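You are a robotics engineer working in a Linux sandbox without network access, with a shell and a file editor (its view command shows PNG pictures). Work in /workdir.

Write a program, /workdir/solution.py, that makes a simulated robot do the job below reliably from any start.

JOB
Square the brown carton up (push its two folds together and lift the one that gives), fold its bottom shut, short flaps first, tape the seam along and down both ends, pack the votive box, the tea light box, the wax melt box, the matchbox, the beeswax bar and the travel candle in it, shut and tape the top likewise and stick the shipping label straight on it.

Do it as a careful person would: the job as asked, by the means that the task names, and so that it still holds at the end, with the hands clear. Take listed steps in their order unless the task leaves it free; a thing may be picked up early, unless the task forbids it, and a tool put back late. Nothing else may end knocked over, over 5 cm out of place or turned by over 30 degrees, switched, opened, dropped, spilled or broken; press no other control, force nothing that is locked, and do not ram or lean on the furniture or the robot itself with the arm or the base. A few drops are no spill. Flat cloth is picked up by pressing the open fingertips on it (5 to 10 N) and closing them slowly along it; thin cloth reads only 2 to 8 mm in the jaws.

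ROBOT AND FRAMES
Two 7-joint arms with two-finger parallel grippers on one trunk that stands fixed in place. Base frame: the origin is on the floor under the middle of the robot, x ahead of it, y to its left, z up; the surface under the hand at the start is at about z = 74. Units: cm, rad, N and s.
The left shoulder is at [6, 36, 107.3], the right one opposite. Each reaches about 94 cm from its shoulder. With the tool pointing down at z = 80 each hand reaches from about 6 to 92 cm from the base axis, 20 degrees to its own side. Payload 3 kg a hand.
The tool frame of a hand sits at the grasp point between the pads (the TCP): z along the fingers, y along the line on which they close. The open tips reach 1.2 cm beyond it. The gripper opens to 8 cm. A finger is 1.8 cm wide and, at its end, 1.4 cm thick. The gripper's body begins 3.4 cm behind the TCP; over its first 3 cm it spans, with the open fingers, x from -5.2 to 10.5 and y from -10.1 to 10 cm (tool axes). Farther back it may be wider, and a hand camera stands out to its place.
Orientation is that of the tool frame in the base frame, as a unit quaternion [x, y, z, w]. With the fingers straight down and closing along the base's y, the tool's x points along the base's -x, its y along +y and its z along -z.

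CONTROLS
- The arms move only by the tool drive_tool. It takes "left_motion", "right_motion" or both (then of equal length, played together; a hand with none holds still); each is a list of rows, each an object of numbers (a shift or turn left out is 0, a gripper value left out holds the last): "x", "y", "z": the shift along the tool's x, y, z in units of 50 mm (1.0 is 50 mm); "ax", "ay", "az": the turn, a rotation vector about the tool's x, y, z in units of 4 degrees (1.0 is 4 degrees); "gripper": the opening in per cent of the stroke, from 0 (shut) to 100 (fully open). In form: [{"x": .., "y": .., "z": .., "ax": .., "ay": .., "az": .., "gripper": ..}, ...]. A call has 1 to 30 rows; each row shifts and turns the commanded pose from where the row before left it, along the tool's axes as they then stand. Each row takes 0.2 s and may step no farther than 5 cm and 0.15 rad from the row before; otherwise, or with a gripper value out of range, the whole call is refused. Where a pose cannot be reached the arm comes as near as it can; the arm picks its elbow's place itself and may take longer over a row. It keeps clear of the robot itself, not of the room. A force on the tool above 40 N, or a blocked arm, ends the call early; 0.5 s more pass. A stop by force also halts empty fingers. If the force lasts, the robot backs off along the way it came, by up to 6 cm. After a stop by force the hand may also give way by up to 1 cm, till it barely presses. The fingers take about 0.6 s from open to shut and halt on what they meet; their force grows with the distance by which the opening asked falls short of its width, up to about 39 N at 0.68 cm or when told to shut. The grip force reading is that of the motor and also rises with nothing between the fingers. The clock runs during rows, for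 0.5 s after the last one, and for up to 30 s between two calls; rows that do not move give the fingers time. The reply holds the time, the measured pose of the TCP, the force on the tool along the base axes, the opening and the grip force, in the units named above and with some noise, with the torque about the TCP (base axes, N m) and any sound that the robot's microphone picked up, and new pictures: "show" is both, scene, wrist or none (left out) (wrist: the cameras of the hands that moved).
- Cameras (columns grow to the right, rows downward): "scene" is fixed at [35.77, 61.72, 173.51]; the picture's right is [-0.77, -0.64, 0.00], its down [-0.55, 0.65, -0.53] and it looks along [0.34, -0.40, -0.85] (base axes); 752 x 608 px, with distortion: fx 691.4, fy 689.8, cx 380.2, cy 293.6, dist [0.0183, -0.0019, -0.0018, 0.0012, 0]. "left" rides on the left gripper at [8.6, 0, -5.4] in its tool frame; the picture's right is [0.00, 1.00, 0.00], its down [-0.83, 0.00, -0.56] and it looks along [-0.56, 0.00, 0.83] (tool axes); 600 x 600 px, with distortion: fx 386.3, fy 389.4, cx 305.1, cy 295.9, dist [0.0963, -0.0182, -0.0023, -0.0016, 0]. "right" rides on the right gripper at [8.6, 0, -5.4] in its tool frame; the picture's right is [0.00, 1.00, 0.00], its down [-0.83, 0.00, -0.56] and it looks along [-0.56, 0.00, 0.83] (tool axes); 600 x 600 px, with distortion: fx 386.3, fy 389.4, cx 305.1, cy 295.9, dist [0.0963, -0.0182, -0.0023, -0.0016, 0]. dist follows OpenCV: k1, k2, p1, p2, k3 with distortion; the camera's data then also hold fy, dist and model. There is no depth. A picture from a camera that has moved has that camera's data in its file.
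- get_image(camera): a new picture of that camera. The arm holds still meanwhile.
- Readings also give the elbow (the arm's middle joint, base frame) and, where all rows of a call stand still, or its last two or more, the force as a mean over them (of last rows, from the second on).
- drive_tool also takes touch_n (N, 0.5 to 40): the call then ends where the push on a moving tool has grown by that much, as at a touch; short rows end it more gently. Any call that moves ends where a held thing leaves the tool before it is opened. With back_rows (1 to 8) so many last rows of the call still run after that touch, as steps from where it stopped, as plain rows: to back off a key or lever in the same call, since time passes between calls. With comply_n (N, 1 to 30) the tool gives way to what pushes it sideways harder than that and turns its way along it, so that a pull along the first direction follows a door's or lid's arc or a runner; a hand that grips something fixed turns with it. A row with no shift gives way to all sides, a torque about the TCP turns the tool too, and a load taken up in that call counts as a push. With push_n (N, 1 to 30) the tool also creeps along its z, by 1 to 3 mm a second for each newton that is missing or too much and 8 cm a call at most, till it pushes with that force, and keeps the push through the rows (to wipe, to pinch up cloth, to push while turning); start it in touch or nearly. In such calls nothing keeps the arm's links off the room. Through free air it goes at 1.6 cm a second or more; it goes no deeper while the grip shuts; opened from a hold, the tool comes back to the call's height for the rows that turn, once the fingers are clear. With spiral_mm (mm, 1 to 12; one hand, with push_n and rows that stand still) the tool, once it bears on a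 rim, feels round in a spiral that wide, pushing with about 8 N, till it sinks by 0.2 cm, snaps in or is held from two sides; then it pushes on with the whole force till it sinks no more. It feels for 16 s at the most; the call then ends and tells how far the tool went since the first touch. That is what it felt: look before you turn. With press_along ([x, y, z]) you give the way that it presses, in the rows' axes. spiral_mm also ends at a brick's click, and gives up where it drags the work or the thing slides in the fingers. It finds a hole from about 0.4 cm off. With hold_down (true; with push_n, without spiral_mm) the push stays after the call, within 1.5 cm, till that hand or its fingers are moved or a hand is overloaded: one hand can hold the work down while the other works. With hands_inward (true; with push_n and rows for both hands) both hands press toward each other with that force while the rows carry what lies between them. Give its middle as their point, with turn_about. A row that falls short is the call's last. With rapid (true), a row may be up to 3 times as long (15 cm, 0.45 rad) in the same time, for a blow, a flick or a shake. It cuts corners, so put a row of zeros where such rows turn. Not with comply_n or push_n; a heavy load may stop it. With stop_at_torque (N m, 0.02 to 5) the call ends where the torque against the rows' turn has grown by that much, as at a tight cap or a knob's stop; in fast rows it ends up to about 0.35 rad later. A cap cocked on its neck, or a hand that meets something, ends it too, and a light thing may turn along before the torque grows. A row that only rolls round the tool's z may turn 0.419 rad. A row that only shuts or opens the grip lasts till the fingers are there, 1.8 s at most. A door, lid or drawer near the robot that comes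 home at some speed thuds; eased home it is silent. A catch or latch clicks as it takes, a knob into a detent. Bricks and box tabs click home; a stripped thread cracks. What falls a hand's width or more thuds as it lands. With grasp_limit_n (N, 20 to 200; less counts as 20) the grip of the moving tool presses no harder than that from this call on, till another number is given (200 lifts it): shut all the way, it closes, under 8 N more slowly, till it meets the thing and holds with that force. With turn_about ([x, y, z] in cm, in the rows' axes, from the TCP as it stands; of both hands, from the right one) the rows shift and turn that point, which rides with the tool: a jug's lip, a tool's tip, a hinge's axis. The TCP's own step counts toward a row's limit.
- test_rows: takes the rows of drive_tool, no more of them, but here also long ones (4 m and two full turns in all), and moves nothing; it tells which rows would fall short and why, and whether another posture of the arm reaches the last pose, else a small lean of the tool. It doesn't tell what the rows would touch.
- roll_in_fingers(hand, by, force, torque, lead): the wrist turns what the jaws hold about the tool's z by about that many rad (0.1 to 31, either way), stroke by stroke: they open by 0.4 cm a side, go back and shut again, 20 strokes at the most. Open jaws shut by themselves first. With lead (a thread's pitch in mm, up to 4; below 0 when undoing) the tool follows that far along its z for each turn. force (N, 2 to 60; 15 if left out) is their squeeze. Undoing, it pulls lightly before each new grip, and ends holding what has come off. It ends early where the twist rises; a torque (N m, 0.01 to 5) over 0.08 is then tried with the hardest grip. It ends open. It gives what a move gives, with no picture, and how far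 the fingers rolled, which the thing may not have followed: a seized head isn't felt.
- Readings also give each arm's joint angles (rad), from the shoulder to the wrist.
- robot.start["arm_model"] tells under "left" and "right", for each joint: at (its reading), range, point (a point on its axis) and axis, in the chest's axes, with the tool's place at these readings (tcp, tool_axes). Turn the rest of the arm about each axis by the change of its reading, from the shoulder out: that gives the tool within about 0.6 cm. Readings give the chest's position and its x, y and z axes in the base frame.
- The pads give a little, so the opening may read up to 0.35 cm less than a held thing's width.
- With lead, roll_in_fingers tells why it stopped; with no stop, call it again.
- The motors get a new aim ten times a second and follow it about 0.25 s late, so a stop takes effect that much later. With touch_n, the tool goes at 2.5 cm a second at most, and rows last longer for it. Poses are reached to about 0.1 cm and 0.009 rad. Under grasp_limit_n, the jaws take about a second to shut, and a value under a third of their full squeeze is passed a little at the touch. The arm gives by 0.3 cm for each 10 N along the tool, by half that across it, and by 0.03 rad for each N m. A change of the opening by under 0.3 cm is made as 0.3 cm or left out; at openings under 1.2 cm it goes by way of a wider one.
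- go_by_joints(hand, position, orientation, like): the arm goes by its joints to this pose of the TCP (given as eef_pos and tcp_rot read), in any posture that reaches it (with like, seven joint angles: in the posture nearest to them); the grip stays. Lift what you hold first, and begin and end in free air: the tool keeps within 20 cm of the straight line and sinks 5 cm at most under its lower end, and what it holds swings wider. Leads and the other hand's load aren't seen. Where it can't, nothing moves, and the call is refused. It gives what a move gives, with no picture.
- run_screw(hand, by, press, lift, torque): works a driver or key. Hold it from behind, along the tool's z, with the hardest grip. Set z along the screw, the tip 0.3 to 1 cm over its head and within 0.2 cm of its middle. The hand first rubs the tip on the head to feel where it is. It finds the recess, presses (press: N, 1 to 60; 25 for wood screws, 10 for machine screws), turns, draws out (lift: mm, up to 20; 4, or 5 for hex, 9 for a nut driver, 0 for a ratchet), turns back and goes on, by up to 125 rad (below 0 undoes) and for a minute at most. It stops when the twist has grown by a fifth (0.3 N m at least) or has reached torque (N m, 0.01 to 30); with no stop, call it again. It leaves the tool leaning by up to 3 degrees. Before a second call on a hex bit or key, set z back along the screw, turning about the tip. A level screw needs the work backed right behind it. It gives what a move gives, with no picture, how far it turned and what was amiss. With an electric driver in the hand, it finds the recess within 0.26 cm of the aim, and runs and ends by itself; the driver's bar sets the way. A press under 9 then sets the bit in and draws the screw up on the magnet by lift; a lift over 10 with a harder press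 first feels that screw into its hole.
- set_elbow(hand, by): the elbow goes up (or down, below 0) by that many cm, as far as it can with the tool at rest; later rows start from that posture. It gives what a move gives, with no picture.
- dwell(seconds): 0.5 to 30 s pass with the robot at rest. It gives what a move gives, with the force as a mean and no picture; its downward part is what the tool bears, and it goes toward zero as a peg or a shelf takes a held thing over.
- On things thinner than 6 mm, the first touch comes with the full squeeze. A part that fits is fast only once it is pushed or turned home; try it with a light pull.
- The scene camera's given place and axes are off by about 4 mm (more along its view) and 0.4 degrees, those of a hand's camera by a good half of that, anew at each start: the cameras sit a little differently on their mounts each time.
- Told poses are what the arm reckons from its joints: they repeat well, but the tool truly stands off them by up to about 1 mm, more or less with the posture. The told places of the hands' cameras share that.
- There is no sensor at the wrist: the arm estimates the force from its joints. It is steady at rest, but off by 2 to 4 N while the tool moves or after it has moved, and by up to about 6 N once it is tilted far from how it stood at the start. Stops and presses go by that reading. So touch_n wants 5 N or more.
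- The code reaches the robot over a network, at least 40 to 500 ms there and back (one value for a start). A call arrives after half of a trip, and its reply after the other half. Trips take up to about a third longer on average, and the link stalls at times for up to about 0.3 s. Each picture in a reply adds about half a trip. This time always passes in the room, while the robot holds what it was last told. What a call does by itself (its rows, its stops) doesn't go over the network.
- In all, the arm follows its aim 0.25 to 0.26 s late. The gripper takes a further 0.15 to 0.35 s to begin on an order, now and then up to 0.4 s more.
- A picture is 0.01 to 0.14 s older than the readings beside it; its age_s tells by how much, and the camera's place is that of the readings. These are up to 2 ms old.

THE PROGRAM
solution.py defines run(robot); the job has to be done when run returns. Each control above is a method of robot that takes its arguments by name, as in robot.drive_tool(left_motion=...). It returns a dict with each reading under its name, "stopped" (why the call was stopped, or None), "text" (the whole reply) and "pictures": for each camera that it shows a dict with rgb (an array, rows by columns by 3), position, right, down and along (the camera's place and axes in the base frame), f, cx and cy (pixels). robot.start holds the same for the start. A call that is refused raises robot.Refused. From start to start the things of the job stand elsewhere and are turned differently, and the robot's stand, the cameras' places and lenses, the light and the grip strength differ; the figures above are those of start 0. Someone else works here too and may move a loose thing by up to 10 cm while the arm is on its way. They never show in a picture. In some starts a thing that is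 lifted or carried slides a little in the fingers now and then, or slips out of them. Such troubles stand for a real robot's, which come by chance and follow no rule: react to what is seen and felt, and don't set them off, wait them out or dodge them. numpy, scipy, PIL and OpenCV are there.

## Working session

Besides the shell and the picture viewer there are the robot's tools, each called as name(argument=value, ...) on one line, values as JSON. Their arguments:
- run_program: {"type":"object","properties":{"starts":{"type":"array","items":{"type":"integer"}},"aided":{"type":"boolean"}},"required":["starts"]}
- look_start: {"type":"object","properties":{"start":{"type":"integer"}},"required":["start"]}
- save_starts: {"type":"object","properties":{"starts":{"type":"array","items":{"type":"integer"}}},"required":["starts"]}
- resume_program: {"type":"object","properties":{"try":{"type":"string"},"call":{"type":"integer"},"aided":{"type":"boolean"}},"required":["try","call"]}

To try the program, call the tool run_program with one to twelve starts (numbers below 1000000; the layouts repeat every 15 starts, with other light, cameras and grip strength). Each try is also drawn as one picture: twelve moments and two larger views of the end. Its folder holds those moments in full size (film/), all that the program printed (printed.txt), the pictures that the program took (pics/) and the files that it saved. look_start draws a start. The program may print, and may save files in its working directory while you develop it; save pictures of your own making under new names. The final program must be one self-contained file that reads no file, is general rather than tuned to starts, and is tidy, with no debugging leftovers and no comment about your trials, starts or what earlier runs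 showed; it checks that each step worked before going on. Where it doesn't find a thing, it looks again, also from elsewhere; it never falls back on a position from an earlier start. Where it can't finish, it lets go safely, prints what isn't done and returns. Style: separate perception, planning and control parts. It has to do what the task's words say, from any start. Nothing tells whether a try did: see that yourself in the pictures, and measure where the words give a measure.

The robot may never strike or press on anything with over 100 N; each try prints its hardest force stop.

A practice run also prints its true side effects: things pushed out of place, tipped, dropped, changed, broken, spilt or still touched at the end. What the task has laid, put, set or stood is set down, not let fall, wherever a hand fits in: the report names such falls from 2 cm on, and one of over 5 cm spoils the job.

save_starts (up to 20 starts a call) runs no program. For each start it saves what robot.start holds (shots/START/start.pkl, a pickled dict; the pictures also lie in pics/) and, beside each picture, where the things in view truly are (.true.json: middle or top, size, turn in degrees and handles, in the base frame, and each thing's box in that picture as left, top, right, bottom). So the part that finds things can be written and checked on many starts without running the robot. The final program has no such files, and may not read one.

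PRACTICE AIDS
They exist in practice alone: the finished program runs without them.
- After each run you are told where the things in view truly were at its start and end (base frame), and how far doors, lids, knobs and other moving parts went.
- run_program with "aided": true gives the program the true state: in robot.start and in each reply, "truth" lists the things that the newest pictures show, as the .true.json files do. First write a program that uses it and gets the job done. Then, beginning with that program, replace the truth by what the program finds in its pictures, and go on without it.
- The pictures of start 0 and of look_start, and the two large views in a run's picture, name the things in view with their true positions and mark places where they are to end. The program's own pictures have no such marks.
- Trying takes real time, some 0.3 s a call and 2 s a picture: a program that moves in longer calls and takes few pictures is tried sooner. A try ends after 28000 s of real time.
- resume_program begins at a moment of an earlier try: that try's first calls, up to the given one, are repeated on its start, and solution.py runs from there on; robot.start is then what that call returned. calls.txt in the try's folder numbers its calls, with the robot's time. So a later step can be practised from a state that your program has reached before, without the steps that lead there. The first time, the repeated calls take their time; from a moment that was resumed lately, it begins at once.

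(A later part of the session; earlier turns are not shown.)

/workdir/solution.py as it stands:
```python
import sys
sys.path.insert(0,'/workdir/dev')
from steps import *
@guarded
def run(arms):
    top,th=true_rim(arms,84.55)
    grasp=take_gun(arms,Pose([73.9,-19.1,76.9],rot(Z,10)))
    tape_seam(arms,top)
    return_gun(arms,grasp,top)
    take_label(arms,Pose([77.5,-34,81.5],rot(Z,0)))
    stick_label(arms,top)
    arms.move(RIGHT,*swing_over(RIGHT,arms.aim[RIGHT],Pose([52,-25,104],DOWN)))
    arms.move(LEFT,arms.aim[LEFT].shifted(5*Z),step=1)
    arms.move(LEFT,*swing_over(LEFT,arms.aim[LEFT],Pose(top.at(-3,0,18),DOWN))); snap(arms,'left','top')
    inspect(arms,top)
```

```bash
cd /workdir; cat dev/steps.py
```

```text
from core import *
from dbg import *

LONG, SHORT, DEPTH, FLAP, CARD = 22.0, 16.0, 10.2, 8.0, 0.35
PARK = {LEFT: Pose([48, 42, 106], DOWN), RIGHT: Pose([48, -30, 106], DOWN)}


def sweep(start, end, step):
    """Values after `start` up to `end`, no more than `step` apart."""
    return np.linspace(start, end, math.ceil(abs(end - start) / step) + 1)[1:]


def open_folds(arms, hinge, axis, lane=0.0, slide=0.0):
    """hinge: middle of the crease between front and right wall; axis: along the tube, bottom to top."""
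    across = np.cross(Z, axis)
    base = hinge * [1, 1, 0] + lane * axis
    stop = Pose(base + (LONG + 1.5) * across + (TABLE + TIP + 0.1) * Z, tool_axes(-Z, across), 0)
    push = Pose(base - (SHORT + 1.5) * across + (TABLE + TIP + 0.15) * Z, tool_axes(-Z, -across), 0)
    arms.travel({LEFT: [stop.shifted(20 * Z), stop.shifted(3 * Z)], RIGHT: [push.shifted(20 * Z), push.shifted(3 * Z)]})
    arms.drive({LEFT: [stop], RIGHT: [push]}, step=1)
    arms.shift(RIGHT, 1.2 * across, step=0.5)
    arms.press(RIGHT, [arms.aim[RIGHT]] * 12, 29, across)
    arms.press(RIGHT, [arms.aim[RIGHT].shifted(2 * Z)], 29, across, step=0.15)

    def swing(start, end, force):
        def fold(angle):
            return SHORT * (sin(angle) * Z - cos(angle) * across)
        way = [arms.aim[RIGHT].shifted(fold(a) - fold(start)) for a in sweep(start, end, 2)]
        if force:
            arms.press(RIGHT, way, force, across)
        else:
            arms.move(RIGHT, *way)

    swing(8.5, 22, 16)
    swing(22, 46, 9)
    ang(arms, 46)
    arms.shift(LEFT, 0.3 * Z, step=0.2)
    by = slide * axis - 14 * across
    arms.drive({hand: [arms.aim[hand].shifted(by)] for hand in (LEFT, RIGHT)}, step=1)
    corner = arms.aim[LEFT].at(-0.9, 0, TIP)
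    arms.move(LEFT, *[arms.aim[LEFT].turned(axis, -t, corner).shifted(max(0, 1.8 * sin(t) - 0.25) * Z - 1.2 * sin(t) * across)
                      for t in np.linspace(4, 28, 7)])
    swing(48, 80, 8)
    swing(80, 92, None)
    swing(92, 46, None)
    arms.shift(RIGHT, 6 * Z - 3 * across)


def hook_pose(hinge, axis, angle, sink=0.0):
    """The right hand over the raised fold: one fingertip on the back wall, the other outside the right wall."""
    across, lean, half = np.cross(Z, axis), 20, 2.0
    fingers, closing = sin(lean) * across - cos(lean) * Z, cos(lean) * across + sin(lean) * Z
    fold = hinge + SHORT * (sin(angle) * Z - cos(angle) * across)
    inner, outer = TIP * fingers + half * closing, TIP * fingers - half * closing
    height = fold[2] + CARD - sink - inner[2]
    drop = fold[2] - (height + outer[2])
    by_tip = -CARD / sin(angle) + drop * cos(angle) / sin(angle) - outer @ across
    by_pad = -CARD * sin(angle) - outer @ across + (drop + CARD * 0.5) * sin(lean) / cos(lean)
    return Pose(fold * [1, 1, 0] + min(by_tip, by_pad) * across + height * Z, tool_axes(fingers, -axis), 2 * half)


def set_creases(arms, hinge, axis, angle):
    """Take the raised fold over to the far side, so that the walls spring back to square."""
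    across = np.cross(Z, axis)

    def arc(start, end, sink):
        return [hook_pose(hinge, axis, a, sink) for a in sweep(start, end, 2.5)]

    def pressed(start, end, force):
        off = arms.aim[RIGHT].p - hook_pose(hinge, axis, start).p
        arms.press(RIGHT, [pose.shifted(off) for pose in arc(start, end, 0)], force, -Z)

    hook = hook_pose(hinge, axis, angle, -0.3)
    arms.travel({RIGHT: [hook.shifted(8 * Z - 3 * across), hook.shifted(Z - 1.5 * across)]})
    arms.move(RIGHT, hook, step=0.5)
    arms.move(RIGHT, *arc(angle, 60, -0.1), *arc(60, 78, 0.1))
    arms.press(RIGHT, [arms.aim[RIGHT]] * 6, 22, -Z)
    arms.shift(LEFT, 2.0 * across + 0.3 * Z, step=0.5)
    pressed(78, 94, 22)
    ang(arms, 94)
    arms.move(LEFT, arms.aim[LEFT].shifted(2 * across + 6 * Z), arms.aim[LEFT].shifted(12 * across + 14 * Z), PARK[LEFT])
    pressed(94, 105, 12)
    arms.move(RIGHT, *arc(105, 120, 0.1), *arc(120, 137, 0))
    ang(arms, 137)
    arms.move(RIGHT, *arc(137, 110, 0), *arc(110, 95, -0.2))
    arms.shift(RIGHT, Z - 2 * across, step=0.4)
    arms.shift(RIGHT, 5 * Z)


def stand_up(arms, hinge, axis, angle, place):
    """Pinch the back bottom flap of the lying tube and stand it, bottom up, at `place` (x axis = long axis)."""
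    across = np.cross(Z, axis)
    crease = hinge + (LONG / 2 - SHORT * cos(angle)) * across + (SHORT * sin(angle) + CARD / 2) * Z - DEPTH / 2 * axis
    pinch = Pose(crease - (FLAP - 1.6) * axis, tool_axes(axis, -across), 5)
    arms.travel({RIGHT: [arms.aim[RIGHT].shifted(8 * Z), Pose(pinch.p - 8 * axis + 8 * Z, pinch.R, 5), pinch.shifted(-5 * axis)]})
    arms.move(RIGHT, pinch, step=1.5)
    arms.set_jaw(RIGHT, 0)
    arms.move(RIGHT, pinch.opened(None).shifted(16 * Z), step=2)
    crease = place.at(-SHORT / 2 * cos(angle), -SHORT / 2, FLAP + DEPTH)
    stood = Pose(crease + (FLAP - 1.6) * Z - CARD / 2 * place.R[:, 1], tool_axes(-Z, -place.R[:, 0]))
    hanging = stood.turned(place.R[:, 0], 3, crease)
    arms.move(RIGHT, Pose(arms.aim[RIGHT].p, tool_axes(-Z, -across)), hanging.shifted(6 * Z), step=2, turn=6)
    arms.move(RIGHT, hanging, stood, step=1, turn=4)
    ang(arms, 'stood')
    arms.set_jaw(RIGHT, 4)
    arms.shift(RIGHT, 8 * Z)


def on_flap(crease, inward, R, angle, reach):
    """The pose whose shut fingertips touch the outer face of a flap, `reach` from its crease."""
    along, normal = cos(angle) * Z + sin(angle) * inward, sin(angle) * Z - cos(angle) * inward
    bulge = np.abs(normal @ R[:, :2]) @ [0.9, 1.4]
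    return Pose.placing([0, 0, TIP], crease + reach * along + (CARD + bulge) * normal, R, 0)


def fold_short_flaps(arms, rim):
    """rim: pose in the middle of the long flaps' creases, x along the seam and away from the robot."""
    e1, e2 = rim.R[:, 0], rim.R[:, 1]

    def touch(hand, angle):
        end, tilt, yaw = (1, 14 * ramp(angle, 20, 90) - 2, 35) if hand == LEFT else (-1, 38, 30)
        R = rot(e2, end * tilt) @ tool_axes(-Z, end * (cos(yaw) * e2 + sin(yaw) * e1))
        return on_flap(rim.at(end * LONG / 2, -end * 0.8, -0.4), -end * e1, R, angle, 5.4 - 1.0 * ramp(angle, 10, 70))

    def way(hand, angles):
        return [touch(hand, angle) for angle in angles]

    ready = {hand: touch(hand, -18) for hand in (LEFT, RIGHT)}
    arms.travel({hand: [pose.shifted(7 * Z + (18 * e2 - 3 * e1 if hand == LEFT else -18 * e2)), pose.shifted(4 * Z)] for hand, pose in ready.items()})
    arms.drive({hand: [pose] for hand, pose in ready.items()}, step=2)
    arms.drive({hand: way(hand, sweep(-18, 135, 5)) for hand in ready})
    ang(arms, 135)
    arms.drive({hand: way(hand, sweep(135, 55, 6)) for hand in ready})
    arms.drive({LEFT: [arms.aim[LEFT].shifted(8 * Z - 2 * e1)], RIGHT: [arms.aim[RIGHT].shifted(8 * Z - 10 * e1)]})


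def shut_long_flaps(arms, rim, rest=0):
    e1, e2 = rim.R[:, 0], rim.R[:, 1]
    hold = Pose.placing([0, 0, TIP], rim.at(0, 3.6, -0.3), rot(e1, -4) @ tool_axes(-Z, e2), 8)
    crease = rim.at(0, -SHORT / 2, 0)
    pinch = Pose(rim.at(-LONG / 2 + 0.6, -SHORT / 2 - CARD / 2, 6), tool_axes(e1, Z), 4)
    first = pinch.turned(e1, -rest, crease)
    arms.travel({LEFT: [hold.shifted(14 * Z)], RIGHT: [first.shifted(-7 * e1 + 3 * Z)]})
    arms.move(LEFT, hold.shifted(4 * Z), hold, step=1.5)
    arms.move(RIGHT, first.shifted(-5 * e1), first, step=2)
    arms.set_jaw(RIGHT, 0)
    ang(arms, 'pinched'); jt(arms)
    pinch = pinch.opened(None)
    arms.move(RIGHT, *[pinch.turned(e1, -a, crease) for a in sweep(rest, 50, 5)])
    ang(arms, 50); jt(arms)

    def straddle(angle, reach=4.2):
        out = -(reach if angle > 0 else FLAP) * sin(angle)
        touch = rim.at(-2, SHORT / 2 + CARD * cos(angle) + out, reach * cos(angle) + CARD * sin(angle))
        return Pose.placing([0, 0, TIP], touch - 4 * e2, rot(e2, 18) @ tool_axes(-Z, -e1), 8)

    ready = straddle(rest).shifted(1.8 * e2)
    arms.move(LEFT, hold.shifted(12 * Z), ready.shifted(8 * Z))
    arms.move(RIGHT, *[pinch.turned(e1, -a, crease) for a in sweep(50, 73, 5)])
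    arms.move(LEFT, ready, step=2)
    arms.move(LEFT, *map(straddle, sweep(rest - 5, 72, 5)))
    ang(arms, 72)
    arms.set_jaw(RIGHT, 1.6)
    arms.shift(RIGHT, -6 * e1, step=1.5)
    arms.move(LEFT, *map(straddle, (78, 85, 90)))
    level = Pose(arms.aim[RIGHT].p - 12 * e2 + 4 * Z, pinch.R)
    arms.move(RIGHT, level); jt(arms)
    arms.move(RIGHT, Pose(level.p + 4 * e1 - 12 * e2, rot(e2, -40) @ tool_axes(-Z, -e2))); jt(arms)
    tips = arms.aim[LEFT].at(0, 0, TIP)
    arms.press(LEFT, [arms.aim[LEFT].turned(e2, -a, tips) for a in sweep(0, 47, 4)], 20, -Z)
    arms.press(LEFT, [arms.aim[LEFT]] * 6, 25, -Z, hold_down=True)
    ang(arms, 'held')


ROLLER_RADIUS = 1.15
ROLLER = np.array([14.2, -5.1, 0.0])
GUN_GRASP = Pose(np.array([-4.2, -1.7, 1.3]) - ROLLER, DOWN)


def gun_pose(roller, travel, slope):
    """The hand that holds the roller at a point, the handle leading and `slope` degrees above level."""
    u, v = -cos(slope) * travel - sin(slope) * Z, -sin(slope) * travel + cos(slope) * Z
    return Pose(roller, np.column_stack([u, v, np.cross(u, v)])) * GUN_GRASP


def take_gun(arms, gun):
    grasp = Pose(gun.at(*ROLLER), gun.R) * GUN_GRASP
    arms.travel({RIGHT: [grasp.opened(6).shifted(14 * Z), grasp.shifted(4 * Z)]})
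    arms.move(RIGHT, grasp, step=1.5)
    rep(arms, 'at gun')
    arms.set_jaw(RIGHT, 0)
    arms.move(RIGHT, grasp.shifted(3 * Z), step=1)
    arms.move(RIGHT, grasp.shifted(26 * Z), step=2.5)
    return grasp


def tape_seam(arms, top):
    e1, e2 = top.R[:, 0], top.R[:, 1]
    end, r, tail = LONG / 2 + CARD, ROLLER_RADIUS, 5.3

    def gun(along, height, slope):
        return gun_pose(top.at(along, 0, height), -e1, slope)

    def roller():
        return top.local((arms.pose(RIGHT) * GUN_GRASP.inverse()).p)

    def log(tag):
        T=arms.torque(RIGHT)@top.R; F=arms.force(RIGHT)@top.R; h=arms.sounds; arms.sounds=[]
        print(tag,np.round(roller()[::2],2),'T%.2f'%T[1],'F',np.round(F[::2],1),'w',arms.jaw(RIGHT),' '.join(h)); return h

    def up_far_wall(bite):
        along = end + r + 0.75
        arms.move(RIGHT, gun(along, -tail - 0.4, 87), step=0.7)
        free = arms.torque(RIGHT) @ e2
        while free - arms.torque(RIGHT) @ e2 < 0.3:
            along -= 0.3
            if along < end + r - 2.5:
                raise Failed("the roller does not meet the far wall")
            arms.move(RIGHT, gun(along, -tail - 0.4, 87))
        log('touch %.2f' % (along - end - r))
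        arms.move(RIGHT, gun(along - bite, -tail, 87), step=0.3)
        log('bite')
        arms.move(RIGHT, gun(along - bite, -0.6, 87), step=0.5)
        return along - bite

    start = gun(end + r + 2.5, -tail - 0.4, 87)
    arms.travel({RIGHT: [start.shifted(-14 * e2 + 4 * Z), start]}, step=2.5, turn=5)
    along = up_far_wall(1.0)
    log('edge')
    arms.move(RIGHT, gun(along - 0.2, r - 0.3, 87), gun(end - 0.8, r - 0.1, 87), step=0.4)
    arms.press(RIGHT, [arms.aim[RIGHT].shifted(-0.8 * e1)], 9, -Z, step=0.2)
    log('top')
    arms.press(RIGHT, [gun(5, roller()[2], 95)], 9, -Z, step=0.5)
    log('run')
    hold_left_flap(arms, top)
    log('side')
    arms.press(RIGHT, [gun(0, roller()[2], 80), gun(-5, roller()[2], 80), gun(1 - end, roller()[2], 70)], 9, -Z, step=0.7)
    log('end')
    height, clear = roller()[2], -end - r - 0.7
    arms.move(RIGHT, gun(-end - 0.4, height, 68), gun(clear, height, 65), step=0.4)
    log('out')
    arms.forget_aim(RIGHT)
    height -= r
    arms.move(RIGHT, *[gun(clear, height + 0.4, slope) for slope in sweep(65, 0, 5)], gun(clear, height - 0.3, 0))
    log('level')
    arms.press(RIGHT, [arms.aim[RIGHT].shifted(-0.6 * Z)], 8, e1, step=0.07)
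    log('near')
    arms.shift(RIGHT, (height - tail - roller()[2]) * Z, step=0.5)
    log('down')
    axle = (arms.aim[RIGHT] * GUN_GRASP.inverse()).p
    for turn in (30, 10, 10, 5, 5, 5, 5):
        arms.move(RIGHT, *[arms.aim[RIGHT].turned(e2, a, axle).shifted(-a / 200 * Z) for a in sweep(0, turn, 3)])
        if 'snap' in log(turn): break
    arms.shift(RIGHT, -4 * e1, step=0.8)
    log('away')
    arms.forget_aim(RIGHT)


def hold_left_flap(arms, top):
    e1, e2 = top.R[:, 0], top.R[:, 1]
    side = Pose.placing([0.9, 0, TIP], top.at(0, 6.3, 0), rot(e1, -35) @ tool_axes(-Z, e2), 8)
    lifted = arms.aim[LEFT].shifted(4 * Z)
    arms.move(LEFT, lifted, step=0.7)
    arms.travel({LEFT: [lifted.shifted(14 * e2 + 2 * Z), side.shifted(10 * e2 + 6 * Z), side.shifted(3 * Z)]})
    arms.move(LEFT, side.shifted(0.2 * Z), step=0.7)
    arms.press(LEFT, [arms.aim[LEFT]] * 8, 22, -Z, hold_down=True)


def turn_over(arms, top, place):
    """Clamp the long walls and roll the carton onto its taped bottom at `place`.

    Fingertips hold only when they lie nearly flat on the wall; a hand that is pitched down more merely backs it.
    """
    depth, half, squeeze = 8.4, SHORT / 2 + CARD, -0.6
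    start, end = Pose(top.at(0, 0, -depth), top.R), Pose(place.at(0, 0, depth - 0.1), place.R)

    def hands(axle, roll, left_pitch, right_pitch, gap=squeeze):
        e1, e2 = axle.R[:, 0], axle.R[:, 1]
        left, right = tool_axes(-e2, Z), rot(e2, roll) @ tool_axes(e2, -Z)
        upper = 0.9 * Z
        return {hand: Pose.placing(upper @ R + [0, 0, TIP], axle.p + side * (half + gap) * e2 + upper, rot(e1, side * pitch) @ R, jaw)
                for hand, R, side, pitch, jaw in ((LEFT, left, 1, left_pitch, 0), (RIGHT, right, -1, right_pitch, 8))}

    def ways(*stages):
        return {hand: [hands(*stage)[hand] for stage in stages] for hand in (LEFT, RIGHT)}

    arms.travel({hand: [pose.shifted(14 * Z), pose] for hand, pose in hands(start, 0, 8, 42, 3).items()}); jt(arms)
    arms.drive(ways((start, 0, 8, 42)), step=0.5)
    ang(arms, 'clamped')
    up, over = (Pose([*axle.p[:2], TABLE + 23], axle.R) for axle in (start, end))
    arms.drive(ways((up, 0, 8, 42)), step=1.5)
    ang(arms, 'up')
    arms.drive(ways(*[(up, 0, 8, p) for p in sweep(42, 0, 4)], *[(up, 0, p, 0) for p in sweep(8, 25, 4)]))
    ang(arms, 'handed')
    arms.drive(ways(*[(between(up, over, roll / 180), roll, 25, 0) for roll in sweep(0, 180, 5)], (over, 180, 25, 4), (over, 180, 25, 9)))
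    ang(arms, 'rolled'); jt(arms)
    arms.drive(ways((end.shifted(2 * Z), 180, 25, 9)), step=1.5)
    ang(arms, 'low')
    arms.drive(ways((end, 180, 25, 9)), step=0.4)
    ang(arms, 'down')
    arms.drive(ways((end, 180, 25, 9, 3)), step=0.6)
    arms.drive(ways((end.shifted(18 * Z), 180, 25, 25, 6)))


def flare_long_flaps(arms, rim, angle):
    e1, e2 = rim.R[:, 0], rim.R[:, 1]

    def touch(hand, bend):
        side = 1 if hand == LEFT else -1
        R = rot(e1, -side * 15) @ tool_axes(-Z, side * e2)
        return on_flap(rim.at(0, side * (SHORT / 2 + CARD), 0), side * e2, R, bend, 6)

    ready = {hand: touch(hand, -8) for hand in (LEFT, RIGHT)}
    arms.travel({hand: [pose.shifted(8 * Z + 8 * pose.R[:, 0] * [1, 1, 0]), pose.shifted(4 * Z)] for hand, pose in ready.items()}); jt(arms)
    arms.drive({hand: [pose] for hand, pose in ready.items()}, step=1.5)
    for a, b in ((-8, 60), (60, 90), (90, angle)):
        arms.drive({hand: [touch(hand, bend) for bend in sweep(a, b, 5)] for hand in ready})
        ang(arms, b)
    arms.drive({hand: [touch(hand, bend) for bend in sweep(angle, angle - 65, 6)] for hand in ready})
    arms.drive({hand: [arms.aim[hand].shifted(10 * Z)] for hand in ready})
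    ang(arms, 'flared')


TEA, VOTIVE, CANDLE, WAX, MATCHES, BEESWAX = ("tea light box", "votive box", "travel candle", "wax melt box",
                                              "matchbox", "beeswax bar")
SIZE = {TEA: (8.2, 4.2, 3.4), VOTIVE: (4.8, 4.8, 4.2), CANDLE: (5.5, 5.5, 3.7),
        WAX: (8.5, 5.0, 2.8), MATCHES: (5.8, 3.8, 1.8), BEESWAX: (6.6, 3.0, 2.2)}
# Place across the carton, height over its floor, lean of the hand, and how far off the good's middle it grips.
SLOTS = {TEA: (-0.8, 0.0, 25, 2.0), VOTIVE: (3.7, 0.0, 28, 0.0), CANDLE: (-4.2, 3.4, -5, 0.0),
         WAX: (3.2, 4.2, 18, 0.0), MATCHES: (-4.0, 7.1, 0, 0.0), BEESWAX: (3.3, 7.0, 10, 0.0)}


def hand_gap(pose, jaw, points):
    """The least distance from the hand's parts to any of the points."""
    half = jaw / 2
    parts = np.array([[-2.9, 0, -11, 2.9, 10.2, -3.4], [-5.2, 0, -8.2, -2.5, 1.5, -4.5], [7.6, 0, -8.4, 11.1, 1.4, -5.1],
                      [-0.9, half, -2.4, 0.9, half + 1.4, TIP], [-1.05, half, -3.4, 1.05, half + 2.6, -1.6]])
    local = pose.local(points)
    local[:, 1] = np.abs(local[:, 1])
    beyond = np.maximum(parts[:, None, :3] - local, local - parts[:, None, 3:])
    return float((np.linalg.norm(np.maximum(beyond, 0), axis=2) + np.minimum(beyond.max(axis=2), 0)).min())


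def good_points(name, good):
    length, width, height = SIZE[name]
    grid = np.array([[x, y, z] for x in np.linspace(-0.5, 0.5, 9) for y in np.linspace(-0.5, 0.5, 6) for z in (0.6, 1)])
    if name == CANDLE:
        grid[:, :2] /= np.maximum(1, 2 * np.hypot(grid[:, 0], grid[:, 1]))[:, None]
    return good.p + (grid * [length, width, height]) @ good.R.T


def grip_on(name, tilt, offset=0.0, turn=0.0):
    """The hand in the frame of a good (origin under its middle, x along it), leaning back from its camera."""
    length, width, height = SIZE[name]
    skew = wrap(turn, 90)
    span = width if name == CANDLE or abs(wrap(turn, 180)) < 45 else length
    if name != CANDLE:
        span = span / cos(skew) + 1.8 * abs(sin(skew)) / cos(skew)
    level = max(height - 0.7, TIP * cos(tilt) + 0.9 * abs(sin(tilt)) + 0.25)
    return Pose([*(offset * heading(turn - skew))[:2], level], rot(Z, turn) @ rot(Y, -tilt) @ tool_axes(-Z, X), span + 2.0)


def square_turns(name):
    return range(0, 360, {CANDLE: 15, VOTIVE: 90}.get(name, 180))


def judge_grip(pose, obstacles):
    """Above zero where the left hand can take this grip; the larger, the more room it has."""
    jaw = min(pose.jaw, 8)
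    room = min(hand_gap(pose.shifted(-back * pose.R[:, 2]), jaw, obstacles) for back in (0, 2.5))
    return min(room - 0.3, spare_reach(LEFT, pose) - 0.6, (150 - abs(wrist_roll(LEFT, pose))) / 20, 3 * (8.8 - pose.jaw), 1.0)


def packing_grip(name, good, obstacles):
    """The turn from which the good can be taken just as it is to be set in the carton, or None."""
    tilt, offset = SLOTS[name][2:]

    def merit(turn):
        pose = good * grip_on(name, tilt, offset, turn)
        return judge_grip(pose, obstacles), -abs(wrist_roll(LEFT, pose) + 30)

    best = max(square_turns(name), key=merit)
    return grip_on(name, tilt, offset, best) if merit(best)[0] > 0 else None


def fetching_grip(name, good, obstacles):
    """The most natural grip that reaches the good at all."""
    choices = []
    for square in range(0, 360, 15 if name == CANDLE else 90):
        depth = SIZE[name][0 if square % 180 == 0 else 1]
        for skew in (0,) if name == CANDLE else (0, -12, 12, -24, 24, -34, 34):
            for tilt in range(0, 56, 5):
                for offset in (0,) if name == CANDLE else (0, 1.1 - depth / 2):
                    grip = grip_on(name, tilt, offset, square + skew)
                    pose = good * grip
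                    if spare_reach(LEFT, pose) > -0.5 and grip.jaw < 9:
                        merit = judge_grip(pose, obstacles)
                        choices.append((min(merit, 0) * 8 + merit - tilt / 60 - abs(skew) / 20 - abs(offset) / 6, merit, grip))
    return max(choices, key=lambda choice: choice[0])[1:] if choices else (-9, None)


def above(pose, height=101.0):
    return Pose([*pose.p[:2], height], pose.R, pose.jaw)


def pick(arms, name, good, grip):
    for _ in range(3):
        grasp = good * grip
        grasp = grasp.opened(min(grasp.jaw, 8))
        hover = grasp.shifted(-8 * grasp.R[:, 2])
        arms.travel({LEFT: swing_over(LEFT, arms.aim[LEFT], above(hover, max(arms.aim[LEFT].p[2], hover.p[2]))) + [hover]})
        t = true_all(arms, ('left',))[name]
        seen = Pose([*t['centre'][:2], TABLE], rot(Z, t['yaw']))
        moved = np.linalg.norm(seen.p - good.p); good = seen
        if moved < 1: break
        print('moved', name, moved)
    grasp = (good * grip).opened(None)
    arms.move(LEFT, grasp.shifted(-4 * grasp.R[:, 2]), grasp, step=1.5)
    arms.set_jaw(LEFT, 0, grasp_limit_n=20)
    print(name, 'jaw', arms.jaw(LEFT))
    arms.move(LEFT, grasp.shifted(4 * Z), step=1.5)


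def set_down(arms, name, goal):
    arms.travel({LEFT: [goal.shifted(2 * Z)]}, step=2)
    why = arms.follow({LEFT: [goal.shifted(0.1 * Z)]}, step=0.5, touch_n=10)
    rep(arms, name)
    arms.set_jaw(LEFT, arms.jaw(LEFT) + 1.5)


def pack(arms, name, good, grip, floor):
    side, level = SLOTS[name][:2]
    pick(arms, name, good, grip)
    goal = (floor * Pose([0, side, level], rot(Z, 90)) * grip_on(name, *SLOTS[name][2:])).opened(None)
    arms.move(LEFT, above(arms.aim[LEFT]), *swing_over(LEFT, above(arms.aim[LEFT]), above(goal)))
    set_down(arms, name, goal)
    if name == TEA:
        R = goal.R
        start, end = Pose(floor.at(0, 5.0, 4.2), R), Pose(floor.at(0, 1.2, 4.2), R)
        arms.move(LEFT, goal.shifted(3.5 * Z), step=1)
        arms.move(LEFT, start.shifted(2.5 * Z).opened(0), start, step=1)
        arms.move(LEFT, end, step=0.5); rep(arms, 'pushed')
        arms.move(LEFT, end.shifted(floor.R[:, 1] + Z), step=1)
    arms.move(LEFT, arms.aim[LEFT].shifted(4 * Z), step=1)
    arms.move(LEFT, above(arms.aim[LEFT]))


def return_gun(arms, grasp, top):
    e1, e2 = top.R[:, 0], top.R[:, 1]
    arms.shift(RIGHT, -14 * e2 + 6 * e1 + 8 * Z, step=2.5)
    arms.travel({RIGHT: [Pose([55, -22, 108], between(arms.aim[RIGHT], grasp, 0.5).R), grasp.shifted(22 * Z), grasp.shifted(3 * Z)]}, step=2.5, turn=5)
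    arms.move(RIGHT, grasp.shifted(0.1 * Z), step=0.6)
    arms.set_jaw(RIGHT, 6)
    arms.shift(RIGHT, 20 * Z)


LABEL_LENGTH, LABEL_WIDTH = 11.4, 7.6


def label_axes(forward, pitch):
    return tool_axes(cos(pitch) * forward - sin(pitch) * Z, np.cross(forward, Z))


def take_label(arms, label):
    """label: pose in its middle, x pointing from its free end to the feeder."""
    forward, R = label.R[:, 0], label_axes(label.R[:, 0], 40)
    pinch = Pose(label.at(2.85 - LABEL_LENGTH / 2, 0, 0) - 1.85 * R[:, 2], R, 4.8)
    ready = pinch.shifted(-5 * forward - 0.3 * Z)
    arms.travel({RIGHT: swing_over(RIGHT, arms.aim[RIGHT], ready.shifted(-3 * forward + 16 * Z)) + [ready]})
    arms.move(RIGHT, pinch.shifted(-0.3 * Z), pinch, step=1)
    arms.set_jaw(RIGHT, 0); rep(arms, 'label')
    arms.shift(RIGHT, -2 * forward + 2 * Z, step=0.4); rep(arms, 'peel')
    arms.shift(RIGHT, -5 * forward + 14 * Z, step=1)


def stick_label(arms, top):
    e1 = top.R[:, 0]
    far_end = top.at(LABEL_LENGTH / 2, -4.0, 0)

    def holding(chord, length, pitch):
        return Pose(far_end + length * (sin(chord) * Z - cos(chord) * e1), label_axes(e1, pitch))

    first = holding(58, 10.35, 50)
    arms.travel({RIGHT: [first.shifted(5 * Z), first.shifted(Z)]}, step=2.5)
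    arms.move(RIGHT, first, step=0.4)
    arms.move(RIGHT, *[holding(c, 10.35 - 0.6 * ramp(c, 35, 14) ** 2, 50 + 8 * ramp(c, 35, 18)) for c in sweep(58, 14.5, 3)])
    rep(arms, 'laid'); jt(arms)
    arms.move(RIGHT, arms.aim[RIGHT].shifted(0.25 * Z).opened(1.6), arms.aim[RIGHT].shifted(0.25 * Z))
    for k in range(3):
        arms.shift(RIGHT, -1.5 * e1, step=0.3); rep(arms, 'back')
        t = true_all(arms, ('right',)).get('shipping label'); print(t and (top.local(t['centre']).round(1), t['yaw'], t['tilt'], t['foot_top_z']), arms.sounds)
    snap(arms, 'right', 'freed')
    arms.shift(RIGHT, -3 * e1 + 8 * Z, step=1)
```

```bash
cd /workdir/dev; sed -i 's/^    print(n,len(a).*$/    print(n,len(a),*(("mean",g[:,:3].mean(0).round(2),"sd",g[:,:3].std(0).round(2),"q",np.percentile(g[:,3],[0,50]).round(2)) if len(g) else ()),"bad",bad.sum(),a[bad].round(1).tolist()[:5])/' tsee.py; time python tsee.py; ls ../runs/049_start1 ../runs/049_start1/pics | head -30; cat ../shots/1/pics/*scene.true.json | head -c 2500
```

```text
time 0.5253992080688477
carton 35 mean [-0.02 -0.05 -0.43] sd [0.19 0.17 0.51] q [0.74 0.9 ] bad 0 []
gun 27 mean [-0.07  0.05 -0.32] sd [0.23 0.22 0.64] q [0.7 0.8] bad 1 [[-0.7, 0.2, -0.6, 0.7, 18.0]]
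tea light box 31 mean [0.04 0.04 0.13] sd [0.25 0.2  0.61] q [0.95 0.97] bad 2 [[-0.9, -0.1, 0.5, 1.0, 10.0], [-0.8, -0.1, 0.7, 0.9, 12.0]]
votive box 29 mean [ 0.03 -0.01  0.42] sd [0.29 0.21 1.3 ] q [0.81 0.97] bad 0 []
travel candle 32 mean [0.12 0.07 0.  ] sd [0.23 0.21 0.  ] q [0.69 0.87] bad 1 [[1.0, 0.0, 0.0, 0.9, 28.0]]
wax melt box 29 mean [0.07 0.02 0.11] sd [0.28 0.21 0.61] q [0.83 0.96] bad 3 [[-1.1, -0.2, 0.7, 0.9, 10.0], [-0.7, -0.4, -1.1, 0.9, 12.0], [0.9, -0.2, -0.0, 1.0, 28.0]]
matchbox 32 mean [ 0.12  0.   -0.22] sd [0.23 0.22 0.94] q [0.72 0.96] bad 5 [[-1.0, 0.1, -0.3, 0.9, 10.0], [0.7, -0.3, -3.3, 0.9, 21.0], [-91.7, -13.8, -56.0, 0.0, 27.0], [1.2, 0.1, -1.4, 1.0, 28.0], [0.7, 0.1, 1.5, 1.0, 34.0]]
beeswax bar 30 mean [ 0.09 -0.01 -0.58] sd [0.27 0.22 2.02] q [0.77 0.91] bad 4 [[-0.9, -0.3, 0.6, 0.9, 10.0], [-0.8, -0.0, -4.6, 0.8, 12.0], [0.8, 0.1, -1.0, 0.9, 28.0], [0.8, -0.3, -3.1, 0.8, 33.0]]
label 1 bad 1 [[-0.8, 0.4, 0.1, 0.6, 21.0]]
../runs/049_start1:
calls.txt
film
film.png
pics
printed.txt
solution.py

../runs/049_start1/pics:
166_scene.json
166_scene.png
168_scene.json
168_scene.png
170_scene.json
170_scene.png
173_scene.json
173_scene.png
175_scene.json
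175_scene.png
177_scene.json
177_scene.png
180_scene.json
180_scene.png
190_scene.json
190_scene.png
192_scene.json
192_scene.png
194_scene.json
194_scene.png
197_scene.json
{"time_s": 0.0, "things": [{"name": "brown carton", "centre": [73.0, 18.0, 74.2], "size": [22.0, 10.1, 0.4], "yaw": -90.0, "tilt": 0, "foot_top_z": [74.0, 74.3]}, {"name": "votive box", "centre": [73.2, 57.1, 76.1], "size": [4.8, 4.8, 4.2], "yaw": 25.0, "tilt": 0, "foot_top_z": [74.0, 78.2], "box": [297, 68, 334, 103]}, {"name": "brown carton inside", "top": [68.5, 18.0, 82.3], "size": [20.8, 14.8], "yaw": -90.0}, {"name": "tea light box", "centre": [73.5, 46.4, 75.7], "size": [8.2, 4.2, 3.4], "yaw": -29.0, "tilt": 0, "foot_top_z": [74.0, 77.4], "box": [303, 101, 354, 136]}, {"name": "wax melt box", "centre": [85.4, 47.4, 75.4], "size": [8.5, 5.0, 2.8], "yaw": -173.0, "tilt": 0, "foot_top_z": [74.0, 76.8]}, {"name": "matchbox", "centre": [67.3, 34.0, 74.9], "size": [5.8, 3.8, 1.8], "yaw": -155.0, "tilt": 0, "foot_top_z": [74.0, 75.8], "box": [285, 151, 329, 182]}, {"name": "beeswax bar", "centre": [86.1, 36.8, 75.1], "size": [6.6, 3.0, 2.2], "yaw": -153.0, "tilt": 0, "foot_top_z": [74.0, 76.2]}, {"name": "travel candle", "centre": [65.2, 56.2, 75.8], "size": [5.5, 5.5, 3.7], "yaw": 12.0, "tilt": 0, "foot_top_z": [74.0, 77.7], "box": [257, 79, 288, 97]}, {"name": "shipping label", "centre": [77.5, -34.0, 81.5], "size": [7.6, 11.4, 0.0], "yaw": -90.0, "tilt": 0, "foot_top_z": [81.4, 81.6], "box": [467, 440, 609, 535]}, {"name": "red tape gun", "centre": [73.9, -19.1, 76.9], "size": [30.7, 12.5, 5.8], "yaw": 10.0, "tilt": 0, "foot_top_z": [74.0, 79.8], "handles": [[65.0, -22.4, 76.9]], "box": [325, 337, 594, 475]}, {"name": "brown carton right bottom flap", "centre": [64.3, -1.0, 74.5], "handles": [[61.0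, 1.6, 74.4]], "moves": "turns", "axis": [0.0, 1.0, -0.03], "pivot": [68.3, -1.0, 74.5], "now": -0.0, "shut_open": [90.0, 0.0], "box": [314, 357, 375, 370]}, {"name": "brown carton right wall", "centre": [73.0, -1.0, 74.5], "moves": "turns", "axis": [-1.0, 0.0, 0.0], "pivot": [73.0, 7.0, 74.3], "now": 2.0, "shut_open": [90.0, 0.0], "box": [378, 346, 440, 360]}, {"name": "brown carton back bottom flap", "centre": [63.9, 2.0, 75.1], "handles": [[60.6, -1.6, 75.1]], "moves": "turns", "axis": [0.0, -1.0, 0.0], "pivot": [67.9, 2.0, 75.1], "now": 0.0, "shut_open": [90.0, 0.0], "box": [282, 246, 374, 368]}, {"name": "brown carton back wall", "centre": [73.0, 2.0, 75.1], "moves": "turns", "axis": [-1.0, 0.0, 0.0], "pivot": [73.0, -9.0, 74.9], "now": 178.0, "shut_open": [90.0, 0.0], "box": [337, 233, 453, 358]}, {"name": "brown carton right top flap", "centre": [81.7, /workdir/dev/tsee.py:23: RuntimeWarning: Mean of empty slice.
  if V[0].hidden[V[0].draw([Pose.level(*t['centre'][:2],74,t['yaw']).carry(good_shape(n))])].mean()>0.15: continue
numpy/_core/_methods.py:144: RuntimeWarning: invalid value encountered in scalar divide
  ret = ret.dtype.type(ret / rcount)

real	0m28.622s
user	0m26.122s
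sys	0m0.869s
```

```bash
cd /workdir/dev; python layouts.py
grep -o '"name": "brown carton[^}]*}' ../runs/057_start1/pics/$(ls ../runs/057_start1/pics | grep true | tail -1) | cut -c1-200 | head -20; ls ../runs/057_start1/pics | tail -8
```

```text
399_right.json
399_right.png
404_left.json
404_left.png
406_left.json
406_left.png
410_left.json
410_left.pnggrep: ../runs/057_start1/pics/: Is a directory
```

View /workdir/dev/m.png

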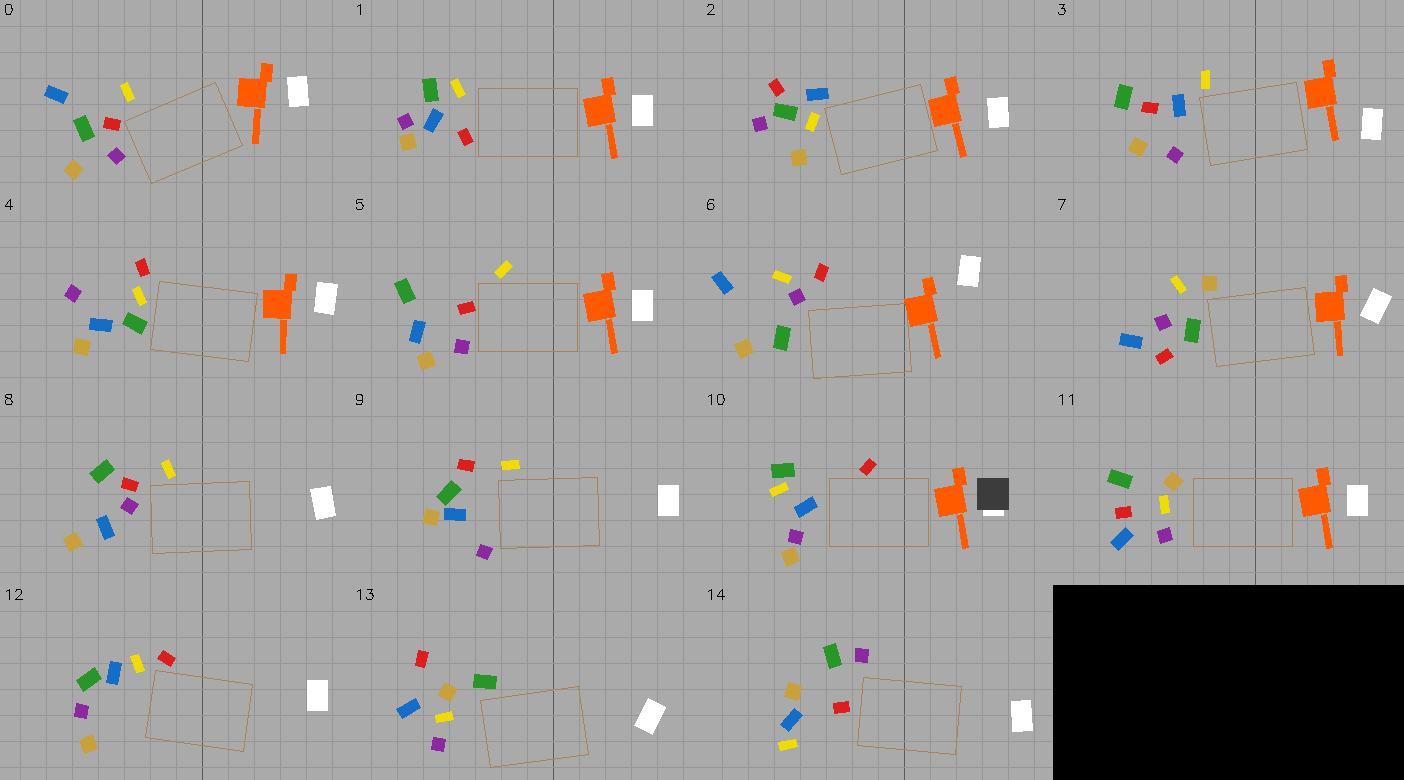

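```bash
cd /workdir/runs; head -c 1800 057_start1/printed.txt; echo; head -c 1200 044_start1/printed.txt; echo; grep -v '^  ' 054_start1/printed.txt | head -c 1500; tail -3 057_start1/calls.txt; cat 049_start1/solution.py | tail -20
```

```text
[at gun] L 60.3,8.3,86.0 e0.0/0 F2,2,24 w7.9 R 70.1,-21.5,78.2 e0.1/0 F-1,-1,1 w6.0 
touch -0.45 [12.39 -5.71] T-0.65 F [ 3.9 -7.1] w 2.19 
bite [11.64 -5.37] T-0.88 F [ 5.2 -7.3] w 2.24 rip
edge [11.53 -0.59] T-0.74 F [ 4.6 -7.8] w 2.26 snap rip rip
top [10.49  1.16] T-0.93 F [6.4 4.9] w 2.24 rip
run [4.04 1.09] T0.06 F [-0.5 -2.7] w 2.19 rip
side [4.05 1.09] T0.08 F [-0.3 -2.6] w 2.19 
end [-10.22   1.01] T-0.95 F [ 2.1 12.4] w 2.2 rip rip rip rip rip
out [-13.77   0.34] T0.02 F [ 0.3 -6.4] w 2.19 
level [-13.33  -0.6 ] T0.04 F [ 0.5 -5.7] w 2.19 
near [-12.81  -1.33] T0.45 F [-8.1 -5.3] w 2.19 rip
down [-12.76  -5.53] T0.36 F [-6.6 -5.3] w 2.19 rip snap rip
30 [-12.67  -5.69] T0.56 F [-3.3 -7.9] w 2.19 
10 [-12.61  -5.64] T0.52 F [-3.  -7.7] w 2.2 
10 [-12.7   -5.68] T0.59 F [-4.3 -7.2] w 2.2 snap
away [-16.31  -5.6 ] T-0.01 F [ 0.6 -7.6] w 2.2 
[label] L 63.1,14.5,85.9 e0.1/0 F4,-0,21 w8.0 R 73.5,-34.0,83.1 e0.5/1 F4,2,15 w0.0 
[peel] L 63.1,14.5,85.9 e0.1/0 F4,-0,20 w8.0 R 71.3,-34.0,84.5 e0.2/0 F-3,0,2 w0.0 
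[laid] L 63.1,14.5,85.9 e0.1/0 F3,0,21 w8.0 R 58.8,4.4,87.0 e0.0/0 F-1,0,3 w0.0 
   q l[-51, 65, 67, 117, -40, 36, -61] r[-78, -63, 116, 112, 64, 26, -80]
[back] L 63.1,14.5,85.9 e0.1/0 F3,0,21 w8.0 R 57.3,4.4,87.3 e0.1/0 F-2,2,2 w1.6 
(array([-0.3, -4. ,  1. ]), -93.0, 10, [84.5, 86.6]) []
[back] L 63.1,14.5,85.9 e0.1/0 F3,0,21 w8.0 R 55.9,4.5,87.3 e0.1/0 F-1,0,3 w1.6 
(array([-0.4, -4. , -0. ]), -93.0, 0, [84.5, 84.5]) []
[back] L 63.1,14.5,85.9 e0.1/0 F3,0,21 w8.0 R 54.4,4.6,87.3 e0.1/0 F-0,0,3 w1.6 
(array([-0.4, -4. , -0. ]), -93.0, 0, [84.5, 84.5]) []

wall -1.00 [12.34 -6.54] T-0.83 F [ 6.8 -5.6] w 2.19 
edge [12.21 -0.63] T-0.87 F [ 3.9 -6.6] w 2.2 rip rip
top [10.87  1.1 ] T0.12 F [2.3 4.9] w 2.19 rip
run [4.99 1.14] T0.28 F [2.5 4. ] w 2.19 rip
side [4.92 1.14] T0.27 F [1.1 1.8] w 2.19 
end [-10.08   1.1 ] T-0.31 F [2.5 7.9] w 2.19 rip rip rip rip rip
out [-13.54  -0.13] T0.14 F [ 1.1 -7. ] w 2.19 
level [-13.56  -1.37] T0.13 F [ 1.9 -5.2] w 2.19 
near [-12.31  -1.37] T0.39 F [-7.3 -4.1] w 2.19 rip
down [-12.22  -7.23] T0.39 F [-8.7 -4.3] w 2.19 rip
10 [-12.18  -6.68] T0.64 F [-5.  -6.9] w 2.19 
20 [-12.17  -6.72] T0.62 F [-3.  -6.6] w 2.19 
30 [-12.11  -6.58] T0.51 F [-3.3 -6.8] w 2.2 
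40 [-12.07  -6.56] T0.48 F [-1.3 -6.4] w 2.2 
45 [-12.04  -6.53] T0.59 F [-2.4 -6.4] w 2.2 
50 [-12.2   -6.39] T0.56 F [-6.8 -4.9] w 2.2 snap
away [-15.84  -6.47] T0.04 F [ 1.3 -6. ] w 2.19 
[]
[gun down] L 64.3,13.1,93.9 e0.3/1 F-1,-0,22 w8.0 R 70.0,-21.5,78.3 e0.0/0 F-1,-1,-1 w2.2 
FAILED left hand out of reach, approached as far as the arm can: row 19 (row 19: joint 7 at its end (1 is at the shoulder); short by 1.1 cm and 0.122 rad) ['run:15', 'move:188']
[fail] L 70.2,5.3,101.5 e0.0/0 F2,-1,1 w8.0 R 70.1,-21.4,98.2 e0.2/0 F-0,-2,1 w6.0 
  
[62.72429138  8.20467237 84.55      ] -3.0000000000000004 88.9
[] L 60.3,8.3,86.0 e0.0/0 F1,2,24 w7.9 R 50.1,-17.6,90.0 e0.0/0 F-2,1,2 w1.6 
[at gun] L 60.3,8.3,86.0 e0.0/0 F2,2,24 w7.9 R 70.1,-21.5,78.2 e0.1/0 F-1,-1,1 w6.0 
finger force 29.0
free138 [-7.55 13.62] T-0.23 [ 0.9 -6.4] 2.19
free110 [-1.06  7.36] T-0.15 [ 0.6 -7. ] 2.19
free [14.53 -5.21] T0.09 [-0.1 -6.9] 2.19
0 [12.55 -5.22] T-0.03 [ 0.2 -7.3] 2.19
0.4 [12.43 -5.13] T-0.36 [ 2.3 -7.2] 2.19
0.6 [12.41 -5.27] T-0.64 [ 3.3 -7.9] 2.19
0.8 [12.32 -5.24] T-1.03 [ 4.7 -7.2] 2.19 rip
1.0 [12.25 -5.26] T-0.96 [ 4.7 -7.4] 2.2 rip snap rip snap rip
1.2 [11.98 -5.26] T-0.93 [ 5.  -5.9] 2.22 rip
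1.5 [11.69 -5.26] T-0.89 [ 5.6 -5.6] 2.24
1.8 [11.39 -5.22] T-0.91 [ 5.9 -6.3] 2.28
2.2 [11.03 -5.24] T-0.84 [ 5.8 -5.3] 2.32
up [10.89 -1.14] T-0.95 [ 5.9 -8.3] 2.34 snap rip rip
ease [11.65 -1.09] T-0.54 [ 2.8 -6.8] 2.26
off [12.83 -1.04] T-0.01 [-0.4 -7.7] 2.19
(array([-4.46,  1.71,  1.31]), {'name': 'red tape gun', 'centre': [79.9, 7.3, 97.7], 'size': [30.7, 12.5, 5.8], 'yaw': -15.0, 'tilt': 89, 'foot_top_z': [82.0, 113.4], 'handles': [[77.7, 7.6, 106.9]]})
348 779.9 s drive_tool
349 780.3 s get_image
350 781.9 s drive_tool
import sys
sys.path.insert(0,'/workdir/dev')
from steps import *
@guarded
def run(arms):
    QUIET.add('bottom')
    top=Pose([63.1,7.1,92.4],rot(Z,-12)); e1,e2=top.R[:,0],top.R[:,1]
    place=Pose([63,9,74],rot(Z,0))
    turn_over(arms,top,place)
    rim,th=true_rim(arms,84.4); print(rim.p,bearing(rim.R[:,0]))
    arms.move(LEFT,Pose(arms.aim[LEFT].p+8*Y+8*Z,tool_axes(-Z,-Y)),Pose([60,30,108],tool_axes(-Z,-X)),Pose([60,30,108],tool_axes(-Z,Y)))
    arms.move(RIGHT,Pose(arms.aim[RIGHT].p-8*Y+8*Z,tool_axes(-Z,Y)),Pose([60,-12,108],tool_axes(-Z,-X)),Pose([60,-12,108],tool_axes(-Z,-Y)))
    flare_long_flaps(arms,rim,115)
```

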